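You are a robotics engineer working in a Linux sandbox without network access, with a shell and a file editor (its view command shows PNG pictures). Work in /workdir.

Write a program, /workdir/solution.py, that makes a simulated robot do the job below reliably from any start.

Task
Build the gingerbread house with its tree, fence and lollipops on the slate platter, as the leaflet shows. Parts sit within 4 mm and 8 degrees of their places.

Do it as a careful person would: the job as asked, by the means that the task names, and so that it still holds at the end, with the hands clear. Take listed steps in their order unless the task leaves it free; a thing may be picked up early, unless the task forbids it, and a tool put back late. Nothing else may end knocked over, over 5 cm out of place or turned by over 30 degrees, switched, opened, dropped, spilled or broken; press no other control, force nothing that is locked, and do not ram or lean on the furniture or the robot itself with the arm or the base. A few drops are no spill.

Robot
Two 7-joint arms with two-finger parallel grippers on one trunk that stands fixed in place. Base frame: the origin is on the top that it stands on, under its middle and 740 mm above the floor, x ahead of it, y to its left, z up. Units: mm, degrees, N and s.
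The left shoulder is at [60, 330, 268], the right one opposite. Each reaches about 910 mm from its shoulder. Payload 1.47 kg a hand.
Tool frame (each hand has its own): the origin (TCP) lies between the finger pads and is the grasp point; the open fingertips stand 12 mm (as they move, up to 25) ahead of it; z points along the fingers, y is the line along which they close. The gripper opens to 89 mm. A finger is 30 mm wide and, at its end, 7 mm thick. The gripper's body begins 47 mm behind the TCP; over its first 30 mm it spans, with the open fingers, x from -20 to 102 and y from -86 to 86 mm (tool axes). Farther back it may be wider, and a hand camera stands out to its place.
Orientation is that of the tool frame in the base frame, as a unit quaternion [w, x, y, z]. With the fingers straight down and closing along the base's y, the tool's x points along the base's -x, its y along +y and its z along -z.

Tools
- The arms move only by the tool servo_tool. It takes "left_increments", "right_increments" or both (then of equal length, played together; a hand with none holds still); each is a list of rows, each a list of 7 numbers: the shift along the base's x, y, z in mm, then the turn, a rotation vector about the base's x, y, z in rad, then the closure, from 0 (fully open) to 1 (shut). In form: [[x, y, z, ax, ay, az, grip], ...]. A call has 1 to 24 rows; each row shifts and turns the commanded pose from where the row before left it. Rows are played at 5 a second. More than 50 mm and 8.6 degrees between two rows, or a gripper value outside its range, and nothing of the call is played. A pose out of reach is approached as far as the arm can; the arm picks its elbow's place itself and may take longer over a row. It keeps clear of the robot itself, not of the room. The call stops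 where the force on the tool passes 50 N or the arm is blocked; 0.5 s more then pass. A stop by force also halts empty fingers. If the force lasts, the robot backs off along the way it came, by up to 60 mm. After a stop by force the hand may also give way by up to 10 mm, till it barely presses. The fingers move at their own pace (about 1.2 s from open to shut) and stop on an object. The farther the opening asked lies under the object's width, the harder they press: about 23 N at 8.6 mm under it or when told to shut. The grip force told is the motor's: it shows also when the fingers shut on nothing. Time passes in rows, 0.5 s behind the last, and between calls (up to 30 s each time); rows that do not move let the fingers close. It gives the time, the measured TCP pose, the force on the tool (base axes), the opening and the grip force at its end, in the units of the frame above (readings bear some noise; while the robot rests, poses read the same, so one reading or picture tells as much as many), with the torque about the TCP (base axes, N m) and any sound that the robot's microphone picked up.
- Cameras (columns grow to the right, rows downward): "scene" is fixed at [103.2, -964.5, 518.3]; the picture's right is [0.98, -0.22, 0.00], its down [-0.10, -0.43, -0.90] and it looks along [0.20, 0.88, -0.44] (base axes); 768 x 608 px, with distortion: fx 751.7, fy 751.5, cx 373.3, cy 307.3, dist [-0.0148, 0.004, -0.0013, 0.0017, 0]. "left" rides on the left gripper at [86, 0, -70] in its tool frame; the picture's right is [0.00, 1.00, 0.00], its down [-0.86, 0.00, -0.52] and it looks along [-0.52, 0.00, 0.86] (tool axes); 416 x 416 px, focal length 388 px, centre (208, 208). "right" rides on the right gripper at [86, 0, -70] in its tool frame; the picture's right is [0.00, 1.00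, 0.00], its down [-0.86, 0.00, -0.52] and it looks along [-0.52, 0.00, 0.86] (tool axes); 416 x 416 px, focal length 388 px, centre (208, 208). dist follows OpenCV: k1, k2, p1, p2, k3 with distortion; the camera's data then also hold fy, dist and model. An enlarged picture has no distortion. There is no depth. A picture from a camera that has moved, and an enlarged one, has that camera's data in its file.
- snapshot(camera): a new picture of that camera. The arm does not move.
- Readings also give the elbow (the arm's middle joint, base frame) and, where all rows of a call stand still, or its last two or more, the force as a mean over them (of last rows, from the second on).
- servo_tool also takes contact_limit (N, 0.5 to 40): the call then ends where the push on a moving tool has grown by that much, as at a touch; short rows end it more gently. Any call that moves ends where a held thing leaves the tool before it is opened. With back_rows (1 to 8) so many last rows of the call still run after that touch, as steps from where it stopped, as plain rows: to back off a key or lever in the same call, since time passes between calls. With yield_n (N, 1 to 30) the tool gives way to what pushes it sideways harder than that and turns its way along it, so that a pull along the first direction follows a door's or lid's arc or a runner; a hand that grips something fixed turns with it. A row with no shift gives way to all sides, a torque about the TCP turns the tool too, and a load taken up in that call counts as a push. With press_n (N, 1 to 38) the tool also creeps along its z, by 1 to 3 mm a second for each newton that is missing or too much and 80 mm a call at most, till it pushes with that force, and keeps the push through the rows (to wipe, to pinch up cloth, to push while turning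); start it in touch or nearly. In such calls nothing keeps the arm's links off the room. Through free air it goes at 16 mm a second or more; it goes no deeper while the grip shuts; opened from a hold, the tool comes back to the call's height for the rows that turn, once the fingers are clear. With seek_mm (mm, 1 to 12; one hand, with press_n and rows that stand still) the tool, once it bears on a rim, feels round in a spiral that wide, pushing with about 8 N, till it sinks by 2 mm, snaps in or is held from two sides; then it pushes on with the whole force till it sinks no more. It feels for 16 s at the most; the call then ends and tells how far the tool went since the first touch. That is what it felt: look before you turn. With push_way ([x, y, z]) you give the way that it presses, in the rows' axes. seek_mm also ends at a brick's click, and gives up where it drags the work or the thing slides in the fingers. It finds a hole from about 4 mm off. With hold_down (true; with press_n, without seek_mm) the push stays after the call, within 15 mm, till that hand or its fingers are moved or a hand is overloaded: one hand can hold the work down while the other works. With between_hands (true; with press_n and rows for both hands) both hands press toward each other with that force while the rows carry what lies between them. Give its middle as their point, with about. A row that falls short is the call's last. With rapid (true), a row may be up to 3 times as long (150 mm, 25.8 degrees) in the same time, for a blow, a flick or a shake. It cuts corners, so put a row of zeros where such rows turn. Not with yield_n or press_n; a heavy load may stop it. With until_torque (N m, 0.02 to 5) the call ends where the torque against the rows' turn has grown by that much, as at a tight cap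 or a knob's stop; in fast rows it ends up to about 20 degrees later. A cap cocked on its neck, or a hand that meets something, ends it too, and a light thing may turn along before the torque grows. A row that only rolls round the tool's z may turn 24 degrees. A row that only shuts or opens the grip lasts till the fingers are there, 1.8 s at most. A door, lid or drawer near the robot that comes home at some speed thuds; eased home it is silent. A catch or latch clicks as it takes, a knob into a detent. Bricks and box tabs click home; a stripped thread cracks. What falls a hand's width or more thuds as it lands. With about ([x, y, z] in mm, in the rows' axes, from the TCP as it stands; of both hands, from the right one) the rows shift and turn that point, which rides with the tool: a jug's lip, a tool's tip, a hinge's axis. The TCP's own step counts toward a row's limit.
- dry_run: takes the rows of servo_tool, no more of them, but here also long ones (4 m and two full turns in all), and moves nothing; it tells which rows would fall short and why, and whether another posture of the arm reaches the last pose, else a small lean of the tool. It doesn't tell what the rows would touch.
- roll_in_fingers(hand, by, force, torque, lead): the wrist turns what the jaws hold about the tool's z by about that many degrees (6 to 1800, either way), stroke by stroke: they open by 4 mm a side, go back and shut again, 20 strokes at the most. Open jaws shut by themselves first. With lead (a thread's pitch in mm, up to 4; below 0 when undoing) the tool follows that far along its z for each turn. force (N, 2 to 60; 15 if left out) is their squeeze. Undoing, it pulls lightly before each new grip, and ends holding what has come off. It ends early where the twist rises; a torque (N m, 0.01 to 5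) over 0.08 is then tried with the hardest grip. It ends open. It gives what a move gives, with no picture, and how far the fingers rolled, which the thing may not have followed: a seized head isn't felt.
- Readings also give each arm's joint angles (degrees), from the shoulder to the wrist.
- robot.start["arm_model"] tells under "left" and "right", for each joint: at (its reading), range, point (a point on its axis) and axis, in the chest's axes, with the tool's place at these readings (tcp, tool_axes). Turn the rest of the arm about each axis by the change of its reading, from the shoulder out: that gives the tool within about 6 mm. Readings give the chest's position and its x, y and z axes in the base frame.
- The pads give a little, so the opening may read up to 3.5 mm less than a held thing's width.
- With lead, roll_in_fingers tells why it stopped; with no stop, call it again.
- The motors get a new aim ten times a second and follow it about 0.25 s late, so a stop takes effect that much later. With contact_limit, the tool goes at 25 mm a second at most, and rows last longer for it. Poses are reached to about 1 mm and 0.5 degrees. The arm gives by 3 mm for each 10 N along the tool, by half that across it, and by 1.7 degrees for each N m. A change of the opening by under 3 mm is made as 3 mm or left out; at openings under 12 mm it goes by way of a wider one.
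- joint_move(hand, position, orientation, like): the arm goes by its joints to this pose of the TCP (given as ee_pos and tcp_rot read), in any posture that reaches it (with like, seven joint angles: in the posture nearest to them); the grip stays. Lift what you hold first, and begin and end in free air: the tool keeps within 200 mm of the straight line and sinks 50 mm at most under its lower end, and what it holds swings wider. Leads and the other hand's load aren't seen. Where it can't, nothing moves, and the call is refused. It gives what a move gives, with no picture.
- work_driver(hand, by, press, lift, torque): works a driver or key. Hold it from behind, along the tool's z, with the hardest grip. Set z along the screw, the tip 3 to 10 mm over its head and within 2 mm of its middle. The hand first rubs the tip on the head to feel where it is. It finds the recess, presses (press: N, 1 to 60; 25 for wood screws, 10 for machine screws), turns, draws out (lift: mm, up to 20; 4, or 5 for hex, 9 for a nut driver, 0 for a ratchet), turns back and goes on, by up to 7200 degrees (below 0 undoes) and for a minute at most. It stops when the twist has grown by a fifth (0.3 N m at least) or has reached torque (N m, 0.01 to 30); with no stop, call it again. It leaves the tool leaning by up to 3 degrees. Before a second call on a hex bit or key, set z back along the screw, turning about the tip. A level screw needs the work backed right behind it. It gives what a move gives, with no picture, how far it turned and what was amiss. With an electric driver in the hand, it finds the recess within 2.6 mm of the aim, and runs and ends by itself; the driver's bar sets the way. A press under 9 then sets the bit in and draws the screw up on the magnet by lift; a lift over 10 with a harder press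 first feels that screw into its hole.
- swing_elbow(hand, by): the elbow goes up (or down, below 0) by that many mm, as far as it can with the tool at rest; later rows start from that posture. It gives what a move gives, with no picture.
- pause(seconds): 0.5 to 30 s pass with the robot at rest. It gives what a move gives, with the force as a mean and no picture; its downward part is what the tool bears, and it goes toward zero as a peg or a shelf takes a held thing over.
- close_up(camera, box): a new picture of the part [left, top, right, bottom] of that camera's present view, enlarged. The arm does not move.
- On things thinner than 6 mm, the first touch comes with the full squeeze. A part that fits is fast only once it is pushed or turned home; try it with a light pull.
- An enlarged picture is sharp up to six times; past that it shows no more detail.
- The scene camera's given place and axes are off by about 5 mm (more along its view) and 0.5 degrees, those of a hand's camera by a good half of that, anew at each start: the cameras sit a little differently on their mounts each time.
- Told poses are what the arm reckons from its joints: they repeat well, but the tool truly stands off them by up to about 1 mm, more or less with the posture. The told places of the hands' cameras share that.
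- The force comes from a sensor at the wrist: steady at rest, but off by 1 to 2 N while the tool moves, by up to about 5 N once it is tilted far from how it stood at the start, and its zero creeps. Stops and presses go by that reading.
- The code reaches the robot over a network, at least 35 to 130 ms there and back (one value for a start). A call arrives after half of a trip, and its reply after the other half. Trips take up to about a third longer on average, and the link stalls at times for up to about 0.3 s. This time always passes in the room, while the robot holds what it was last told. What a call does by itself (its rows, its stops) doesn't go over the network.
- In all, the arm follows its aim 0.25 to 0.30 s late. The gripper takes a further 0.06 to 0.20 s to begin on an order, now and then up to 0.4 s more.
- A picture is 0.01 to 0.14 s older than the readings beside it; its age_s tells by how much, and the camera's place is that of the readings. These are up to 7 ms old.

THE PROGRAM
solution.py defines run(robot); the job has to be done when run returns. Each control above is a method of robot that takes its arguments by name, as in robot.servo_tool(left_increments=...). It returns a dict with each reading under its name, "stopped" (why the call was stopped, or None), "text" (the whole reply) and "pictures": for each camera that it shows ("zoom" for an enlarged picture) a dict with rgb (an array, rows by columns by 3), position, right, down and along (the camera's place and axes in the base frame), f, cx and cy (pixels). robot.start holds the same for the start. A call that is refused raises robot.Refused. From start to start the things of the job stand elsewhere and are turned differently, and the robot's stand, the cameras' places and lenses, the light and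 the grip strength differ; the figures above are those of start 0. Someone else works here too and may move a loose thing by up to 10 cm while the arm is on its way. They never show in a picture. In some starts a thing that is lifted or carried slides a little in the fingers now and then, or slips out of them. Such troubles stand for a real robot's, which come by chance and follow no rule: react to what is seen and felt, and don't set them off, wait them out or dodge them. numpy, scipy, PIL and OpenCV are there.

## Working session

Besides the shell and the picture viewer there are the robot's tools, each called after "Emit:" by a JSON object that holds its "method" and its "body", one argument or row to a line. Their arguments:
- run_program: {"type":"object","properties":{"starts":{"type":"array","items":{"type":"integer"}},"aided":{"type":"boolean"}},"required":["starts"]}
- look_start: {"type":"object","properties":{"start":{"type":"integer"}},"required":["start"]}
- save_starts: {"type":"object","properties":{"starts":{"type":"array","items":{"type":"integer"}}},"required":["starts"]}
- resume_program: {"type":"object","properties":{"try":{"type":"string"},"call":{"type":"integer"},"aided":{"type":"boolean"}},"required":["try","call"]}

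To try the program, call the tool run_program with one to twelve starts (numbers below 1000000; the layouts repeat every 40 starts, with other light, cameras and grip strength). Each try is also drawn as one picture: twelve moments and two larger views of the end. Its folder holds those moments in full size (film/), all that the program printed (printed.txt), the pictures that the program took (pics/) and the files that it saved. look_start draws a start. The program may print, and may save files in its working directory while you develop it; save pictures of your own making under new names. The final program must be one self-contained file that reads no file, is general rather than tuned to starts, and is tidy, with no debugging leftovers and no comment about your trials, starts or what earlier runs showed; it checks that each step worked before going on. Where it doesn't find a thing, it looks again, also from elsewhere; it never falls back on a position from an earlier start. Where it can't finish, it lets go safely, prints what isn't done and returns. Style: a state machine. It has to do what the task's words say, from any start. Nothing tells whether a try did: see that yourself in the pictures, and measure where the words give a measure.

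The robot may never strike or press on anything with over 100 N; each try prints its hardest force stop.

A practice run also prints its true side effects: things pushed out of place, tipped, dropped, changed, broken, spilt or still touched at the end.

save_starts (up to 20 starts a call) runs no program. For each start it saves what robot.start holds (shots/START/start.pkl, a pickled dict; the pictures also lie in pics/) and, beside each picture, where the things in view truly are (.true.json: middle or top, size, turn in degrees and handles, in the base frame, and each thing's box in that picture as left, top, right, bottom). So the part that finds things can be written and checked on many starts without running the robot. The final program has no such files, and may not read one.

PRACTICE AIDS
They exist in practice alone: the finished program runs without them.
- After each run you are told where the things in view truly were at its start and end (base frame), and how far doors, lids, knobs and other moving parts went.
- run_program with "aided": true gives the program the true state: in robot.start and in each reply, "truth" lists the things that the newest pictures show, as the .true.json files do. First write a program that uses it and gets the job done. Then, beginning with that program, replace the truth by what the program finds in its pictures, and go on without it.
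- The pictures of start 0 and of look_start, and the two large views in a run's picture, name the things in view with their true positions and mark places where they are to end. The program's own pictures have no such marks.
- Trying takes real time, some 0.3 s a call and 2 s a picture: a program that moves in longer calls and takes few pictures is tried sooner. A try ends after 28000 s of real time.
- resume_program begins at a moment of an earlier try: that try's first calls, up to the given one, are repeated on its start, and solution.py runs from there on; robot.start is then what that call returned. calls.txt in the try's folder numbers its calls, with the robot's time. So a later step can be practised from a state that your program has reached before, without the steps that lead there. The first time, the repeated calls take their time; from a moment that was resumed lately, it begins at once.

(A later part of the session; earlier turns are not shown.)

```bash
cd /workdir; cat dev/src/01_geom.py dev/src/02_parts.py
```

```text
"""Builds the gingerbread house, tree, fence and lollipops on the slate platter.

Every thing has a solid model. The models are fitted to the hand cameras' pictures to learn
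where things are, and they keep the arms clear of those things. A state machine takes the
parts in the leaflet's order: find, pick, carry, line up, insert, check.
Lengths are in mm, angles in degrees, poses are 4 x 4 matrices in the base frame.
"""
import itertools

import cv2
import numpy as np
from scipy.spatial.transform import Rotation

# ----------------------------------------------------------------------------- geometry

X, Y, Z = np.eye(3)


def unit(v):
    v = np.asarray(v, float)
    return v / np.maximum(np.linalg.norm(v, axis=-1, keepdims=True), 1e-9)


def dot(a, b):
    return (a * b).sum(-1)


def frame(rotation=np.eye(3), origin=(0, 0, 0)):
    pose = np.eye(4)
    pose[:3, :3] = rotation
    pose[:3, 3] = origin
    return pose


def shift(x=0.0, y=0.0, z=0.0):
    return frame(origin=(x, y, z))


def turn(axis, degrees):
    return frame(Rotation.from_rotvec(np.radians(degrees) * unit(axis)).as_matrix())


def inverse(pose):
    return frame(pose[:3, :3].T, -pose[:3, :3].T @ pose[:3, 3])


def apply(pose, points):
    return np.asarray(points, float) @ pose[:3, :3].T + pose[:3, 3]


def moved(pose, by):
    return frame(pose[:3, :3], pose[:3, 3] + by)


def rotation_vector(start, end):
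    return Rotation.from_matrix(end[:3, :3] @ start[:3, :3].T).as_rotvec()


def gap(a, b):
    """Distance and angle between two poses."""
    return np.linalg.norm(a[:3, 3] - b[:3, 3]), np.degrees(np.linalg.norm(rotation_vector(a, b)))


def blend(start, end, share):
    rotation = Rotation.from_rotvec(share * rotation_vector(start, end)).as_matrix()
    return frame(rotation @ start[:3, :3], (1 - share) * start[:3, 3] + share * end[:3, 3])


def angle_between(a, b):
    return np.degrees(np.arccos(np.clip(dot(unit(a), unit(b)), -1, 1)))


def angle_about(axis, a, b):
    """The turn about an axis, in radians, that brings direction a nearest to b."""
    return np.arctan2(dot(axis, np.cross(a, b)), dot(a, b) - dot(axis, a) * dot(axis, b))


def spin(axis, radians):
    """Rotation matrices about one axis, one for each angle."""
    k = np.cross(np.eye(3), axis)
    a = np.asarray(radians)[..., None, None]
    return np.eye(3) + np.sin(a) * k + (1 - np.cos(a)) * (k @ k)


def heading(degrees):
    return np.array([np.cos(np.radians(degrees)), np.sin(np.radians(degrees)), 0.0])


def bearing(v):
    return np.degrees(np.arctan2(v[1], v[0]))


def z_along(direction, origin):
    """A pose whose z is the direction and whose y is level."""
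    z = unit(direction)
    y = unit(np.cross(Z, z)) if abs(z[2]) < 0.99999 else Y
    return frame(np.column_stack([np.cross(y, z), y, z]), origin)


# ----------------------------------------------------------------------------- solids
# A solid gives distance(points), negative inside, and its edges. An edge sample is a row of
# centre, tangent, mean normal, cosine of the normals' spread and the radius it is rounded by.


def edge(centre, tangent, normal, spread, radius):
    return [*centre, *unit(tangent), *unit(normal), np.cos(np.radians(spread)), radius]


def along_line(a, b, step):
    count = max(1, int(round(np.linalg.norm(b - a) / step)))
    return [a + (b - a) * (i + 0.5) / count for i in range(count)]


class Block:
    """A box with rounded edges; a ball or a rod where the rounding takes up its size."""

    def __init__(self, centre, size, radius=0.0, colour=None):
        self.centre, self.radius, self.colour = np.array(centre, float), radius, colour
        self.core = np.maximum(np.array(size) / 2 - radius, 0)
        self.bounds = [self.centre - self.core - radius, self.centre + self.core + radius]

    def distance(self, points):
        d = np.abs(points - self.centre) - self.core
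        return np.linalg.norm(np.maximum(d, 0), axis=-1) + np.minimum(d.max(-1), 0) - self.radius

    def edges(self):
        rows = []
        for i in np.flatnonzero(self.core > 0.5):
            t, u, v = np.roll(np.eye(3), -i, axis=0)
            for su, sv in itertools.product((-1, 1), repeat=2):
                middle = self.centre + self.core * (su * u + sv * v)
                for c in along_line(middle - self.core * t, middle + self.core * t, 2.5):
                    rows.append(edge(c, t, su * u + sv * v, 45, self.radius))
        if not self.core.any():
            for t in np.random.default_rng(0).normal(size=(30, 3)):
                rows.append(edge(self.centre, t, Z, 180, self.radius))
        return rows


class Turned:
    """A solid of revolution about z, given by (height, radius) pairs from below."""

    def __init__(self, profile, colour=None, place=np.eye(4)):
        self.heights, self.radii = np.array(profile, float).T
        self.colour, self.place = colour, place
        sides = (-self.radii.max(), self.radii.max())
        self.bounds = apply(place, list(itertools.product(sides, sides, self.heights)))

    def distance(self, points):
        p = apply(inverse(self.place), points)
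        across = np.hypot(p[..., 0], p[..., 1]) - np.interp(p[..., 2], self.heights, self.radii)
        up = np.maximum(self.heights[0] - p[..., 2], p[..., 2] - self.heights[-1])
        inside = np.minimum(np.maximum(across, up), 0)
        return np.hypot(np.maximum(across, 0), np.maximum(up, 0)) + inside

    def edges(self):
        rows = []
        turning = self.place[:3, :3]
        for c in along_line(self.heights[0] * Z, self.heights[-1] * Z, 2.0):
            radius = np.interp(c[2], self.heights, self.radii)
            rows.append(edge(apply(self.place, c), turning @ Z, Z, 180, radius))
        for end, sign in ((0, -1), (-1, 1)):
            for out in map(heading, range(0, 360, 20)):
                c = apply(self.place, self.radii[end] * out + self.heights[end] * Z)
                rows.append(edge(c, turning @ np.cross(Z, out), turning @ (out + sign * Z), 42, 0))
        return rows


class Biscuit:
    """A flat shape in the x-z plane, given by the half of its outline on the +x side."""

    HALF_THICKNESS, BEVEL, CELL, BORDER = 3.0, 0.7, 0.25, 12.0
    colour = "biscuit"

    def __init__(self, half):
        self.outline = np.array(half + [(-x, z) for x, z in half[::-1] if x > 0], float)
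        self.bounds = [(x, y, z) for x, z in self.outline for y in (-self.HALF_THICKNESS, self.HALF_THICKNESS)]
        self.low = self.outline.min(0) - self.BORDER
        self.high = self.outline.max(0) + self.BORDER
        columns, rows = np.round((self.high - self.low) / self.CELL).astype(int) + 1
        inside = np.zeros((rows, columns), np.uint8)
        cv2.fillPoly(inside, [np.round((self.outline - self.low) / self.CELL).astype(np.int32)], 1)
        self.field = self.CELL * (cv2.distanceTransform(1 - inside, cv2.DIST_L2, 5)
                                  - cv2.distanceTransform(inside, cv2.DIST_L2, 5))

    def flat_distance(self, xz):
        near = np.clip(xz, self.low, self.high)
        cell = ((near - self.low) / self.CELL + 0.5).astype(int)
        beyond = xz - near
        return self.field[cell[..., 1], cell[..., 0]] + np.hypot(beyond[..., 0], beyond[..., 1])

    def distance(self, points):
        flat = self.flat_distance(points[..., ::2])
        off = np.abs(points[..., 1]) - self.HALF_THICKNESS
        inside = np.minimum(np.maximum(flat, off), 0)
        return np.hypot(np.maximum(flat, 0), np.maximum(off, 0)) + inside

    def edges(self):
        corners = np.insert(self.outline, 1, 0, axis=1)
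        ways = unit(np.roll(corners, -1, axis=0) - corners)
        outs = np.cross(Y, ways)
        depth = self.HALF_THICKNESS - self.BEVEL
        rows = []
        for i, (a, t, out) in enumerate(zip(corners, ways, outs)):
            for c in along_line(a, corners[(i + 1) % len(corners)], 2.5):
                for side in (-Y, Y):
                    rows.append(edge(c - self.BEVEL * out + depth * side, t, out + side, 45, self.BEVEL))
            if dot(ways[i - 1], out) > 0.1:
                middle, spread = unit(out + outs[i - 1]), angle_between(out, outs[i - 1]) / 2
                c = a - middle * self.BEVEL / np.cos(np.radians(min(spread, 60)))
                rows += [edge(c + y * Y, Y, middle, spread, self.BEVEL) for y in (-1.5, 0, 1.5)]
        return rows


class Model:
    """The solids of one thing in its own frame."""

    def __init__(self, *solids):
        self.solids = solids
        bounds = np.vstack([solid.bounds for solid in solids])
        self.low, self.high = bounds.min(0), bounds.max(0)
        self.edges = {}
        for solid in solids:
            if solid.colour:
                self.edges[solid.colour] = np.array([*self.edges.get(solid.colour, []), *solid.edges()])

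    def distance(self, points):
        return np.min([solid.distance(points) for solid in self.solids], axis=0)

    def spheres(self):
        """Spheres (x, y, z, radius) that trace the thing while it is carried."""
        rows = np.vstack(list(self.edges.values()))
        rows = rows[::max(1, len(rows) // 60)]
        return np.column_stack([rows[:, :3], rows[:, 10]])


# ----------------------------------------------------------------------------- the things

SLATE_TOP = 12.0
RACK_FLOOR = 8.0
RACK_PITCH = 38.0
ROOF_PITCH = 35.0
BALL_RADIUS = 9.5
STEM_LENGTH = 42.5
HOUSE = np.array([18.0, 45.0, SLATE_TOP])
TREE = np.array([35.0, -79.0, SLATE_TOP])
FENCE = np.array([-52.0, -75.0, SLATE_TOP])
MOUNDS = [np.array([-62.0, y, SLATE_TOP]) for y in (85.0, 5.0)]
MOUND_HEIGHT = 12.0


def icing():
    """The piped beads: a channel and two end stops for each biscuit that stands on the slate."""
    def bead(at, dx, dy, size_x, size_y):
        return Block(at + (dx, dy, 2.5), (size_x, size_y, 7.0), 2.8, "icing")

    beads = []
    for s in (-1, 1):
        for wall in (HOUSE + 36 * Y, HOUSE - 36 * Y):
            beads += [bead(wall, 0, 6.75 * s, 54.5, 6.7), bead(wall, 54.2 * s, 0, 6.7, 14.3)]
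        beads += [bead(FENCE, 6.75 * s, 0, 6.7, 60.5), bead(FENCE, 0, 39.1 * s, 14.3, 6.7)]
        beads += [bead(TREE, 6.75 * s, y, 6.7, 16.5) for y in (-16, 16)]
        beads.append(bead(TREE, 0, 32.1 * s, 14.3, 6.7))
    return beads


GABLE = [(30.6, 0), (32.4, 4), (32.4, 29), (39.6, 29), (39.6, 4), (41.4, 0), (50, 0), (50, 37),
         (51.3, 42), (59.2, 53.3), (54.2, 56.9), (49.9, 52.3), (0, 87)]
BRANCHES = [(28, 0), (28, 8), (18, 24), (22.5, 24), (13, 43), (16.7, 43)]
GUMDROP = Turned([(3, 8), (13, 7.8), (18, 4.5)], "gumdrop", turn(X, -90))

MODELS = {
    "platter": Model(Block((0, 0, SLATE_TOP / 2), (170, 250, SLATE_TOP), 1.0), *icing(),
                     *[Turned([(0, 11), (7, 10.5), (MOUND_HEIGHT, 7.5)], None, shift(*m)) for m in MOUNDS]),
    "rack": Model(Block((0, 0, RACK_FLOOR / 2), (145, 124, RACK_FLOOR)),
                  *[Block((RACK_PITCH * i + 7 * s, 0, 12.5), (6, 114, 9))
                    for i in (-1.5, -0.5, 0.5, 1.5) for s in (-1, 1)]),
    "wall": Model(Biscuit([(50, 0), (50, 56), (41.4, 56), (39.6, 52), (39.6, 27), (32.4, 27), (32.4, 52),
                           (30.6, 56)])),
    "door gable": Model(Biscuit([(6, 36.5), (11, 28.4), (11, 0)] + GABLE)),
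    "back gable": Model(Biscuit(GABLE)),
    "forked tree": Model(Biscuit(BRANCHES + [(9.4, 58), (5.5, 58), (3.7, 54), (3.7, 29)])),
    "pointed tree": Model(Biscuit([(3.7, 31), (3.7, 4), (5.5, 0)] + BRANCHES + [(1.6, 74)])),
    "fence": Model(Biscuit([(35, 0), (35, 28), (28, 35), (21, 28), (14, 35), (7, 28), (0, 35)])),
    "roof": Model(Biscuit([(54, -29.5), (54, 29.5)]), GUMDROP),
    "candy stick": Model(Turned([(-50, 6), (50, 6)], "stripes")),
    "lollipop": Model(Block((0, 0, 0), [2 * BALL_RADIUS] * 3, BALL_RADIUS, "candy"),
                      Turned([(-STEM_LENGTH, 2.25), (-BALL_RADIUS, 2.25)], "stem")),
    "leaflet": Model(Block((0, 0, 163), (4, 420, 326))),
    "trunk": Model(Turned([(0, 48), (85, 48)]), Block((-28, 0, 97), (196, 52, 28)),
                   Turned([(0, 20), (900, 20)], None, shift(-10, 0, 105) @ turn(Y, -17))),
    "arm foot": Model(Turned([(0, 64), (12, 64)])),
}


def roof_place(side):
    """The roof panel on the left (1) or right (-1) slope, its eave near the gables' hooks."""
    return shift(*(HOUSE + 87 * Z)) @ turn(X, -side * ROOF_PITCH) @ shift(0, side * 31.0, 3) @ turn(X, 90)


ACROSS = turn(Z, 90)

# The leaflet's steps: name of the place, kind of part, its pose on the platter, the places that
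# must be filled before, and the height from which it is let down.
STEPS = [
    ("right wall", "wall", shift(*(HOUSE - 36 * Y)), [], 13),
    ("left wall", "wall", shift(*(HOUSE + 36 * Y)), [], 13),
    ("back gable", "back gable", shift(*(HOUSE + 36 * X)) @ ACROSS, ["right wall", "left wall"], 63),
    ("door gable", "door gable", shift(*(HOUSE - 36 * X)) @ ACROSS, ["right wall", "left wall"], 63),
    ("left roof", "roof", roof_place(1), ["back gable", "door gable"], 14),
    ("right roof", "roof", roof_place(-1), ["back gable", "door gable"], 14),
    ("candy stick", "candy stick", shift(*(HOUSE + 94.5 * Z)) @ turn(Y, 90), ["left roof", "right roof"], 14),
    ("forked tree", "forked tree", shift(*TREE) @ ACROSS, [], 13),
    ("pointed tree", "pointed tree", shift(*TREE), ["forked tree"], 65),
    ("left lollipop", "lollipop", shift(*(MOUNDS[0] + STEM_LENGTH * Z)), [], 21),
    ("right lollipop", "lollipop", shift(*(MOUNDS[1] + STEM_LENGTH * Z)), [], 21),
    ("fence", "fence", shift(*FENCE) @ ACROSS, [], 13),
]
```

```bash
cd /workdir; cat dev/src/03_arm.py dev/src/04_scene.py
```

```text
# ----------------------------------------------------------------------------- the arms

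FULL_OPENING = 89.0
POINTING_DOWN = turn(Y, 180)
CAMERA_MOUNT = shift(86, 0, -70) @ turn(Y, -31.2) @ turn(Z, 90)


def tip_reach(opening):
    """How far the fingertips stand ahead of the TCP."""
    return np.sqrt(55.0 ** 2 - (opening / 2 - 8.5) ** 2) - 30.05


def hand_spheres(opening):
    """Spheres (x, y, z, radius) in the tool frame that fill the hand; the fingers come first."""
    half, tip = opening / 2, tip_reach(opening)
    rows = []
    for s in (-1, 1):
        rows += [(x, s * (half + 3.5), tip - z, 3.5) for x in (-11.5, -4, 4, 11.5) for z in (3.5, 10.5)]
        rows += [(x, s * (half + 6.5), tip - z, 6.5) for x in (-8.5, 0, 8.5) for z in (18, 28, 38)]
    for s in (-1, 1):
        rows += [(x, s * (half + y), tip - z, 8) for x in (-7, 7) for y, z in ((10, 45), (24, 60))]
        rows += [(0, s * (0.8 * half + 43), -45 - 0.4 * half, 12)]
        rows += [(0, s * 27, -67, 26), (0, s * 22, -100, 31), (0, s * 12, -132, 38)]
    rows += [(0, 0, -67, 26), (0, 0, -170, 43), (0, 0, -210, 43), (0, 0, -250, 45)]
    rows += [(-46, 0, -103, 25), (62, 0, -107, 10), (93, 0, -82, 23)]
    return np.array(rows, float)


FINGER_SPHERES = 34


def place_spheres(pose, spheres):
    return np.column_stack([apply(pose, spheres[:, :3]), spheres[:, 3]])


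def sphere_gap(a, b):
    """The least gap between two sets of spheres, for each leading index of a."""
    d = np.linalg.norm(a[..., :, None, :3] - b[..., None, :, :3], axis=-1)
    return (d - a[..., :, None, 3] - b[..., None, :, 3]).min((-1, -2))


class Arm:
    """Kinematics and state of one arm."""

    def __init__(self, start, side):
        model = start["arm_model"][side]
        chest = frame(np.array(start["chest axes"]).T, start["chest position"])
        self.side = side
        self.zero = np.array(model["at"], float)
        self.limits = np.array(model["range"], float)
        self.points = apply(chest, model["point"])
        self.axes = unit(np.array(model["axis"]) @ chest[:3, :3].T)
        self.rest = chest @ frame(Rotation.from_matrix(np.array(model["tool_axes"]).T).as_matrix(), model["tcp"])
        self.shoulder = self.points[0]
        shoulder, _, top, elbow, wrist = self.points[:5]
        back = self.axes[4] * np.sign(dot(self.axes[4], elbow - wrist))
        self.body = [(1, shoulder + s * 40 * self.axes[1], 54) for s in (-1, 1)]
        self.body += [(2, shoulder + (top - shoulder) * k, 56) for k in (0.25, 0.5, 0.75)]
        self.body += [(2, elbow + s * 35 * self.axes[3], 54) for s in (-1, 1)]
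        self.body += [(3, wrist + back * d, r) for d, r in ((310, 52), (240, 50), (170, 46), (100, 46))]
        self.body += [(4, wrist + s * 25 * self.axes[5], 46) for s in (-1, 1)]
        self.column = np.array([(*shoulder[:2], z, 54) for z in range(0, 270, 30)], float)
        self.correction = np.eye(4)        # the true camera in the frame of the told one
        self.closure = 0.0
        self.held = None                   # the thing in the fingers
        self.grip = None                   # and its pose in the tool frame
        self.read(start)

    def read(self, reply):
        w, x, y, z = reply[self.side + "_tcp_rot"]
        self.tool = frame(Rotation.from_quat([x, y, z, w]).as_matrix(), reply[self.side + "_ee_pos"])
        self.joints = np.array(reply[self.side + "_joint angles"], float)
        self.opening = float(np.clip(reply[self.side + "_width"], 0, FULL_OPENING))
        self.force = np.array(reply[self.side + "_contact_force"], float)

    def links(self, postures):
        """How each of the seven links is displaced from the model's posture."""
        pose, out = np.tile(np.eye(4), (len(postures), 1, 1)), []
        for i in range(7):
            step = np.tile(np.eye(4), (len(postures), 1, 1))
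            step[:, :3, :3] = spin(self.axes[i], np.radians(postures[:, i] - self.zero[i]))
            step[:, :3, 3] = self.points[i] - step[:, :3, :3] @ self.points[i]
            pose = pose @ step
            out.append(pose)
        return out

    def tool_at(self, posture):
        return self.links(posture[None])[6][0] @ self.rest

    def spheres(self, postures, hand):
        """The links' spheres and the given spheres of the tool frame, at each posture."""
        links = self.links(postures)
        body = np.stack([links[i] @ np.append(p, 1) for i, p, _ in self.body], axis=1)
        body[..., 3] = [r for _, _, r in self.body]
        tools = links[6] @ self.rest
        centres = hand[:, :3] @ tools[:, :3, :3].transpose(0, 2, 1) + tools[:, None, :3, 3]
        radii = np.broadcast_to(hand[:, 3:], (len(postures), len(hand), 1))
        return body, np.concatenate([centres, radii], axis=-1)

    def load(self):
        """The spheres of the hand and of what it holds, in the tool frame."""
        spheres = hand_spheres(self.opening)
        if self.held is None:
            return spheres
        return np.vstack([spheres, place_spheres(self.grip, self.held.model.spheres())])

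    def volume(self):
        body, hand = self.spheres(self.joints[None], self.load())
        return np.vstack([body[0], hand[0]])

    def postures(self, tool):
        """All postures that reach a tool pose, for last-joint angles a degree apart."""
        a, s, w0, e0 = self.axes, self.shoulder, self.points[4], self.points[3]
        last = np.arange(self.limits[6, 0] + 5, self.limits[6, 1] - 4)
        whole = tool @ inverse(self.rest)
        wrist_turn = whole[:3, :3] @ spin(a[6], -np.radians(last - self.zero[6]))
        reach = wrist_turn @ (w0 - self.points[6]) + apply(whole, self.points[6]) - s
        upper, fore = s - e0, w0 - e0
        cosine = (dot(upper, upper) + dot(fore, fore) - dot(reach, reach)) \
            / (2 * np.linalg.norm(upper) * np.linalg.norm(fore))
        inner = angle_about(a[3], upper, fore)
        bend = np.sign(inner) * np.arccos(np.clip(cosine, -1, 1)) - inner
        elbow_turn = spin(a[3], bend)
        u0, f0 = unit(elbow_turn @ fore - upper), elbow_turn @ a[4]
        u, sixth = unit(reach), wrist_turn @ a[5]
        cone = dot(u0, f0)[:, None]
        across = sixth - dot(sixth, u)[:, None] * u
        share = -cone * dot(sixth, u)[:, None] / np.maximum(np.linalg.norm(across, axis=1, keepdims=True), 1e-9)
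        remainder = 1 - cone ** 2 - share ** 2
        possible = (np.abs(cosine) < 0.96) & (remainder[:, 0] > 0)

        def basis(first, second):
            third = unit(np.cross(first, second))
            return np.stack([first, np.cross(third, first), third], axis=-1)

        found = []
        for side, flip in itertools.product((-1, 1), repeat=2):
            f = cone * u + share * unit(across) + side * np.sqrt(np.abs(remainder)) * np.cross(u, unit(across))
            arm_turn = basis(u, f) @ basis(u0, f0).transpose(0, 2, 1)
            third = arm_turn @ a[2]
            second = flip * unit(np.cross(a[0], third))
            first = angle_about(a[0], a[1], second)
            change = [first, angle_about(second, spin(a[0], first) @ a[2], third),
                      angle_about(third, second, arm_turn @ a[1]), bend,
                      angle_about(f, arm_turn @ elbow_turn @ a[5], sixth),
                      angle_about(sixth, f, wrist_turn @ a[6]) - angle_about(a[5], a[4], a[6])]
            q = np.column_stack([np.degrees(change).T + self.zero[:6], last])
            middle = self.limits.mean(1)
            found.append(((q - middle + 180) % 360 - 180 + middle)[possible])
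        q = np.vstack(found)
        return q[((q > self.limits[:, 0] + 4) & (q < self.limits[:, 1] - 4)).all(1)]

    def follow(self, posture, tool):
        """The posture that the arm comes to from this one at a nearby tool pose, or None."""
        for _ in range(12):
            links = np.array(self.links(posture[None]))[:, 0]
            now = links[6] @ self.rest
            error = np.concatenate([(tool - now)[:3, 3] / 300, rotation_vector(now, tool)])
            if np.abs(error).max() < 1e-3:
                return posture if (np.abs(posture - self.limits.mean(1)) < np.ptp(self.limits, axis=1) / 2 - 3).all() else None
            axes = dot(links[:, :3, :3], self.axes[:, None])
            points = dot(links[:, :3, :3], self.points[:, None]) + links[:, :3, 3]
            effect = np.hstack([np.cross(axes, now[:3, 3] - points) / 300, axes])
            step = effect @ np.linalg.solve(effect.T @ effect + 2e-3 * np.eye(6), error)
            posture = posture + np.degrees(step) * min(1, 0.3 / np.abs(step).max())
        return None

    def awkwardness(self, q):
        """Small for an arm with its elbow up and its joints well within their ranges."""
        spare = np.minimum(q - self.limits[:, 0], self.limits[:, 1] - q)
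        spare[:, 3] = np.minimum(2 * spare[:, 3], q[:, 3] - 35)
        return ((np.maximum(25 - spare, 0) / 15) ** 2).sum(1) + (q[:, 2] / 70) ** 2 + (q[:, 4] / 110) ** 2 \
            + (q[:, 1] * np.sin(np.radians(q[:, 2])) / 35) ** 2


# ----------------------------------------------------------------------------- the room


class Thing:
    """Something on the table, with the pose it was last seen at."""

    def __init__(self, kind, pose):
        self.kind, self.model, self.pose = kind, MODELS[kind], pose
        self.place = None   # the name of its place on the platter, once it is there

    @property
    def middle(self):
        return apply(self.pose, (self.model.low + self.model.high) / 2)

    def distance(self, points):
        """Signed distance of points from the thing; from far away, that from its bounds."""
        p = apply(inverse(self.pose), points)
        d = np.linalg.norm(np.maximum(np.maximum(self.model.low - p, p - self.model.high), 0), axis=-1)
        near = d < 90
        if near.any():
            d[near] = self.model.distance(p[near])
        return d


ROOM = {"x": (-150, 700), "y": (-800, 510), "z": (0, 900)}
TRAVEL_MARGIN = 20.0


def room_gap(spheres, things):
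    """For each sphere, the gap to the table, the room's bounds and the things."""
    low, high = np.array(list(ROOM.values()), float).T
    centres = spheres[..., :3]
    d = np.minimum(centres - low, high - centres).min(-1)
    for thing in things:
        d = np.minimum(d, thing.distance(centres))
    return d - spheres[..., 3]


def hand_slack(tool, opening, things):
    """How much room the hand has beyond what it needs: little at the fingers, more behind."""
    d = room_gap(place_spheres(tool, hand_spheres(opening)), things)
    return d[:FINGER_SPHERES].min() - 0.3, d[FINGER_SPHERES:].min() - 4


def arm_gap(arm, postures, load, things, others):
    """At each posture, the gap of the links to the room and of the arm to the robot."""
    body, hand = arm.spheres(postures, load)
    links = room_gap(body[:, 2:], things).min(1) - 10
    own = np.minimum(sphere_gap(np.concatenate([hand, body[:, 9:]], axis=1), arm.column),
                     sphere_gap(np.concatenate([hand, body[:, 10:]], axis=1), body[:, :4])) + 8
    other = sphere_gap(np.concatenate([hand, body], axis=1), others) - 5
    return np.minimum(links, np.minimum(own, other))


def plan_reach(arm, tools, opening, things, others):
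    """The cost and first posture of a straight run through tool poses, or None."""
    stops = [tools[0]]
    for a, b in zip(tools, tools[1:]):
        count = int(np.ceil(max(gap(a, b)[0] / 25, gap(a, b)[1] / 10, 1)))
        stops += [blend(a, b, (i + 1) / count) for i in range(count)]
    fingers = body = 20.0
    for tool in stops[::-1]:
        slack = hand_slack(tool, opening, things)
        fingers, body = min(fingers, slack[0]), min(body, slack[1])
        if min(fingers, body) < 0:
            return None
    load = hand_spheres(opening)
    options = arm.postures(tools[-1])
    options = options[np.argsort(arm.awkwardness(options))]
    options = options[arm.awkwardness(options) < 9][::4][:40]
    if not len(options):
        return None
    costs = arm.awkwardness(options) + 1.5 * (1 - np.clip(arm_gap(arm, options, load, things, others), 0, 25) / 25)
    costs[arm_gap(arm, options, load, things, others) < 0] = np.inf
    if not np.isfinite(costs.min()):
        return None
    chain = [options[np.argmin(costs)]]
    for tool in stops[-2::-1]:
        chain.append(arm.follow(chain[-1], tool))
        if chain[-1] is None:
            return None
    chain = np.array(chain)
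    if arm_gap(arm, chain, load, things, others).min() < 0:
        return None
    return max(costs.min(), arm.awkwardness(chain).max()) + 1.5 * (1 - body / 20), chain[-1]


def plan_route(arm, goal, things, others):
    """Postures that lead clear of everything from where the arm is to the goal, or None."""
    start, load = arm.joints, arm.load()

    def gaps(postures):
        hand = arm.spheres(postures, load)[1]
        least = np.minimum(room_gap(hand, things).min(1), arm_gap(arm, postures, load, things, others) + 10)
        return least, hand[:, 0, :3]

    end_gaps, ends = gaps(np.array([start, goal]))

    def clear(a, b):
        """The margin may shrink toward the route's ends, to what there is."""
        least, tips = gaps(np.linspace(a, b, int(np.abs(b - a).max() / 2.5) + 2))
        allowed = end_gaps - 2 + 0.12 * np.linalg.norm(tips[:, None] - ends, axis=-1)
        return (least >= np.minimum(allowed.min(1), TRAVEL_MARGIN)).all()

    def shortened(route):
        kept, i = [], 0
        while i < len(route) - 1:
            i = next(j for j in range(len(route) - 1, i, -1) if j == i + 1 or clear(route[i], route[j]))
            kept.append(route[i])
        return kept

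    if end_gaps[1] < 0:
        return None
    if clear(start, goal):
        return [goal]
    tools = [arm.tool_at(q) for q in (start, goal)]
    for height in min(tool[2, 3] for tool in tools) + np.array([25, 50, 75, 100, 135, 180, 240]):
        vias = [arm.follow(q, moved(tool, max(height - tool[2, 3], 0) * Z)) for q, tool in zip((start, goal), tools)]
        if all(q is not None for q in vias) and clear(*vias) and clear(start, vias[0]) and clear(vias[1], goal):
            return shortened([start, *vias, goal])
    random = np.random.default_rng(1)
    trees = [[[start]], [[goal]]]
    for _ in range(150):
        aim = start + (goal - start) * random.uniform() + random.normal(size=7) * (30, 20, 10, 25, 20, 25, 25)
        aim = np.clip(aim - (0, 12, 0, 0, 0, -10, 0), arm.limits[:, 0] + 10, arm.limits[:, 1] - 10)
        grown = []
        for tree in trees:
            branch = min(tree, key=lambda b: np.linalg.norm((b[-1] - aim)[:6]))
            for share in (1.0, 0.4):
                step = branch[-1] + share * (aim - branch[-1])
                if clear(branch[-1], step):
                    tree.append(branch + [step])
                    grown += [tree[-1]] * (share == 1.0)
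                    break
        if len(grown) == 2:
            return shortened(grown[0] + grown[1][-2::-1])
    return None
```

```bash
cd /workdir; cat dev/src/05_rig.py dev/src/06_view.py dev/src/09_plan.py
```

```text
# ----------------------------------------------------------------------------- motion


class Trouble(Exception):
    """A step did not work."""


PARKED = {"left": shift(360, 380, 400) @ turn(Z, 170) @ POINTING_DOWN,
          "right": shift(300, -520, 400) @ turn(Z, 170) @ POINTING_DOWN}
EMPTY_BELOW = 2.5
MAX_ROWS = 24


class Rig:
    """The robot's controls, with the state of both arms kept up to date."""

    def __init__(self, robot):
        self.robot = robot
        self.arms = {side: Arm(robot.start, side) for side in ("left", "right")}
        self.parking, self.parked_volume = {}, {}
        for side, arm in self.arms.items():
            options = arm.postures(PARKED[side])
            self.parking[side] = options[np.argmin(arm.awkwardness(options))]
            body, hand = arm.spheres(self.parking[side][None], hand_spheres(FULL_OPENING))
            self.parked_volume[side] = np.vstack([body[0], hand[0], arm.column])

    def other(self, arm):
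        return self.arms["left" if arm.side == "right" else "right"]

    def other_volume(self, arm, parked=False):
        other = self.other(arm)
        return self.parked_volume[other.side] if parked else np.vstack([other.volume(), other.column])

    def call(self, control, **arguments):
        try:
            reply = getattr(self.robot, control)(**arguments)
        except self.robot.Refused as refusal:
            raise Trouble(f"{control} was refused: {refusal}")
        for arm in self.arms.values():
            arm.read(reply)
        return reply["stopped"]

    def rest(self, seconds=0.8):
        self.call("pause", seconds=seconds)

    def jaws(self, arm, opening):
        arm.closure = float(np.clip(1 - opening / FULL_OPENING, 0, 1))
        self.call("servo_tool", **{arm.side + "_increments": [[0, 0, 0, 0, 0, 0, arm.closure]]})

    def glide(self, arm, tools, pace=25.0, **options):
        """Straight moves through tool poses, at most pace mm a row. Tells why it stopped, or None."""
        rows = []
        for a, b in zip([arm.tool, *tools], tools):
            distance, angle = gap(a, b)
            count = int(np.ceil(max(distance / pace, angle / 7.5, 1)))
            step = np.concatenate([b[:3, 3] - a[:3, 3], rotation_vector(a, b)]) / count
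            rows += [step.tolist() + [arm.closure]] * count
        for first in range(0, len(rows), MAX_ROWS):
            stopped = self.call("servo_tool", **{arm.side + "_increments": rows[first:first + MAX_ROWS]}, **options)
            if stopped:
                return stopped
        return None

    def move(self, arm, tools, pace=25.0):
        """Like glide, through free air."""
        stopped = self.glide(arm, tools, pace)
        if arm.held is not None and arm.opening < EMPTY_BELOW:
            raise Trouble("the part has left the fingers")
        if stopped or gap(arm.tool, tools[-1])[0] > 6:
            raise Trouble(f"the {arm.side} arm fell short: {stopped}")

    def swing(self, arm, posture):
        """A move by the joints, in halves where the tool would stray far from a straight line."""
        tips = np.array([arm.tool_at(q)[:3, 3] for q in np.linspace(arm.joints, posture, 9)])
        astray = np.linalg.norm(tips - np.linspace(tips[0], tips[-1], 9), axis=1).max()
        if astray > 120 or tips[:, 2].min() < min(tips[0, 2], tips[-1, 2]) - 25:
            self.swing(arm, (arm.joints + posture) / 2)
        tool = arm.tool_at(posture)
        x, y, z, w = Rotation.from_matrix(tool[:3, :3]).as_quat().tolist()
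        stopped = self.call("joint_move", hand=arm.side, position=tool[:3, 3].tolist(),
                            orientation=[w, x, y, z], like=posture.tolist())
        if stopped:
            raise Trouble(f"the {arm.side} arm was stopped: {stopped}")

    def travel(self, arm, posture, things):
        """Brings an arm to a posture, clear of everything; a load is carried slowly."""
        route = plan_route(arm, posture, things, self.other_volume(arm))
        if route is None:
            raise Trouble(f"no free way for the {arm.side} arm")
        if arm.held is None:
            for stop in route:
                if np.abs(stop - arm.joints).max() > 1:
                    self.swing(arm, stop)
            return
        tools = []
        for a, b in zip([arm.joints, *route], route):
            count = int(np.abs(b - a).max() / 6) + 2
            tools += [arm.tool_at(q) for q in np.linspace(a, b, count)[1:]]
        self.move(arm, tools, 35.0)

    def park(self, arm, things):
        if np.abs(arm.joints - self.parking[arm.side]).max() > 8:
            self.travel(arm, self.parking[arm.side], things)


# ----------------------------------------------------------------------------- views

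PICTURE_SIZE = 416
FOCAL_LENGTH = 388.0


def camera_pose(picture):
    axes = np.column_stack([picture["right"], picture["down"], picture["along"]])
    return frame(Rotation.from_matrix(axes).as_matrix(), picture["position"])


def aiming(target, distance, azimuth, elevation):
    """The tool pose whose camera looks at a target, heading along azimuth and down by elevation."""
    looking_ahead = frame(np.column_stack([Y, Z, X]))
    camera = shift(*target) @ turn(Z, azimuth) @ turn(Y, elevation) @ shift(-distance) @ looking_ahead
    return camera @ inverse(CAMERA_MOUNT)


class View:
    """A picture, the pose of its camera and the parts of the robot that may hide things in it."""

    def __init__(self, picture, arm, robot):
        self.rgb = picture["rgb"].astype(np.float32)
        self.f, self.centre = picture["f"], np.array([picture["cx"], picture["cy"]]) - 0.5
        self.arm, self.robot = arm, robot
        self.told = camera_pose(picture)
        self.pose = self.told @ arm.correction

    def project(self, points):
        p = apply(inverse(self.pose), points)
        return self.centre + self.f * p[..., :2] / np.maximum(p[..., 2:], 1.0)

    def on_level(self, pixels, z):
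        """Where the rays through pixels meet a level plane."""
        xy = (np.asarray(pixels, float) - self.centre) / self.f
        rays = np.concatenate([xy, np.ones_like(xy[..., :1])], axis=-1) @ self.pose[:3, :3].T
        return self.pose[:3, 3] + rays * (z - self.pose[2, 3]) / np.minimum(rays[..., 2:], -1e-3)

    def frames(self, pixels, border=3):
        return ((pixels > border) & (pixels < PICTURE_SIZE - 1 - border)).all(-1)


def strikes(origins, ways, lengths, things):
    """Which rays run into one of the things."""
    struck = np.zeros(len(origins), bool)
    for thing in things:
        p, d = apply(inverse(thing.pose), origins), ways @ thing.pose[:3, :3]
        ends = (np.array([thing.model.low, thing.model.high])[:, None] - p) / np.where(np.abs(d) < 1e-6, 1e-6, d)
        first, last = np.maximum(ends.min(0).max(1), 1.0), np.minimum(ends.max(0).min(1), lengths)
        rays = np.flatnonzero((first < last) & ~struck)
        if len(rays):
            t = np.linspace(first[rays], last[rays], min(int((last - first)[rays].max() / 2.5) + 3, 40))
            struck[rays] = (thing.model.distance(p[rays] + t[..., None] * d[rays]) < -0.45).any(0)
    return struck


def hidden(eye, points, things, robot):
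    """Which points the things or the robot's spheres hide from an eye."""
    ways, lengths = unit(eye - points), np.linalg.norm(eye - points, axis=1)
    robot = robot[np.linalg.norm(robot[:, :3] - eye, axis=1) > robot[:, 3] + 5]
    offsets = robot[:, :3] - points[:, None]
    along = np.clip(dot(offsets, ways[:, None]), 0, lengths[:, None])
    behind = (np.linalg.norm(offsets - along[..., None] * ways[:, None], axis=-1) < robot[:, 3]).any(1)
    return behind | strikes(points, ways, lengths, things)


def plan_view(arm, points, options, things, others, screens=()):
    """The posture for the best of the (cost, tool pose) options that shows the points, or None."""
    load, best = arm.load(), (np.inf, None)
    for cost, tool in sorted(options, key=lambda option: option[0]):
        if cost >= best[0]:
            break
        hand = place_spheres(tool, load)
        if room_gap(hand, things).min() < TRAVEL_MARGIN or sphere_gap(hand, others) < TRAVEL_MARGIN:
            continue
        eye = (tool @ CAMERA_MOUNT)[:3, 3]
        cost += 4 * hidden(eye, points, [*things, *screens], np.vstack([hand, others])).mean()
        postures = arm.postures(tool)[::3] if cost < best[0] else []
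        if len(postures):
            costs = cost + 0.3 * arm.awkwardness(postures) + np.abs(postures - arm.joints).sum(1) / 600
            postures, costs = postures[np.argsort(costs)[:30]], np.sort(costs)[:30]
            free = np.flatnonzero(arm_gap(arm, postures, load, things, others) > 10)
            if len(free) and costs[free[0]] < best[0] - 0.05 and plan_route(arm, postures[free[0]], things, others):
                best = costs[free[0]], postures[free[0]]
    return best


# ----------------------------------------------------------------------------- grasps

APPROACH = 70.0
STANDOFF = 15.0


class Grasp:
    """A pose of the shut tool in a part's frame, and the part's width between the fingers."""

    def __init__(self, tool, width, cost=0.0, clearance=12.0):
        self.tool, self.width, self.cost = tool, width, cost
        self.opening = min(width + clearance, FULL_OPENING)


def pinch(tips, width):
    """The tool pose whose fingertips' middle has the given pose."""
    return tips @ shift(z=-tip_reach(width))


def grasps(thing):
    """The ways to take a part so that it can be put in its place."""
    flips = [np.eye(4), turn(Z, 180)]
    if thing.kind == "roof":
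        return [Grasp(pinch(turn(Y, a) @ shift(y=4.5 + abs(lean) / 5) @ turn(X, 90) @ turn(Y, lean), 16), 16,
                      0.1 * (a % 90 > 0) + abs(lean) / 4, 16) for a in range(0, 360, 30) for lean in (0, -12, 12)]
    if thing.kind == "candy stick":
        return [Grasp(pinch(turn(Y, 90) @ shift(z=3.0) @ flip, 12), 12) for flip in flips]
    if thing.kind == "lollipop":
        found = []
        for lean, flip in itertools.product((0, 22, 30, 38, 46), flips):
            tips = turn(Y, 100 + lean) @ shift(lean / 4.6, 0, 6.0 - lean / 30)
            found.append(Grasp(pinch(tips @ flip, 19), 2 * BALL_RADIUS, (lean / 46) ** 2, 15))
        return found
    top = thing.model.high[2]
    return [Grasp(pinch(shift(z=top - depth) @ POINTING_DOWN @ flip, 6), 6, (22 - depth) / 12)
            for depth in (22, 17, 14) for flip in flips]


def likenesses(kind):
    """The turns that leave a part as it is."""
    if kind == "roof":
        return [np.eye(4), turn(Y, 180)]
    if kind == "candy stick":
        return [np.eye(4), turn(X, 180)]
    return [turn(Z, a) for a in range(0, 360, 20 if kind == "lollipop" else 180)]


class Transfer:
    """One arm's plan to take a part and let it down along a way at a goal."""

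    def __init__(self, arm, grasp, goal, way, height, pick_posture, place_posture):
        self.arm, self.grasp, self.goal, self.way, self.height = arm, grasp, goal, way, height
        self.pick_posture, self.place_posture = pick_posture, place_posture


def plan_pick(rig, arm, thing, grasp, things):
    tool = thing.pose @ grasp.tool
    return plan_reach(arm, [tool @ shift(z=-APPROACH), tool], grasp.opening, things, rig.other_volume(arm, True))


def plan_place(rig, arm, grasp, goal, way, height, things):
    tool = goal @ grasp.tool
    tools = [moved(tool, -(height + STANDOFF) * way), tool]
    return plan_reach(arm, tools, grasp.width + 8, things, rig.other_volume(arm, True))


def plan_transfer(rig, thing, options, goals, way, height, things):
    """The cheapest Transfer of a thing, with one of the grasps, to one of the goals; or None."""
    rest = [t for t in things if t is not thing]
    best, limit = None, np.inf
    for grasp, arm in itertools.product(sorted(options, key=lambda g: g.cost), rig.arms.values()):
        leans = [(angle_between((goal @ grasp.tool)[:3, 2], -Z) / 50) ** 2 for goal in goals]
        if min(leans) > 2 or grasp.cost + min(leans) >= limit:
            continue
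        pick = plan_pick(rig, arm, thing, grasp, things)
        for goal, lean in zip(goals, leans):
            if pick and lean <= 2 and grasp.cost + pick[0] + lean < limit:
                place = plan_place(rig, arm, grasp, goal, way, height, rest)
                if place and grasp.cost + pick[0] + lean + place[0] < limit:
                    best = Transfer(arm, grasp, goal, way, height, pick[1], place[1])
                    limit = grasp.cost + pick[0] + lean + place[0] - 0.05
                    best.cost = limit
    return best
```

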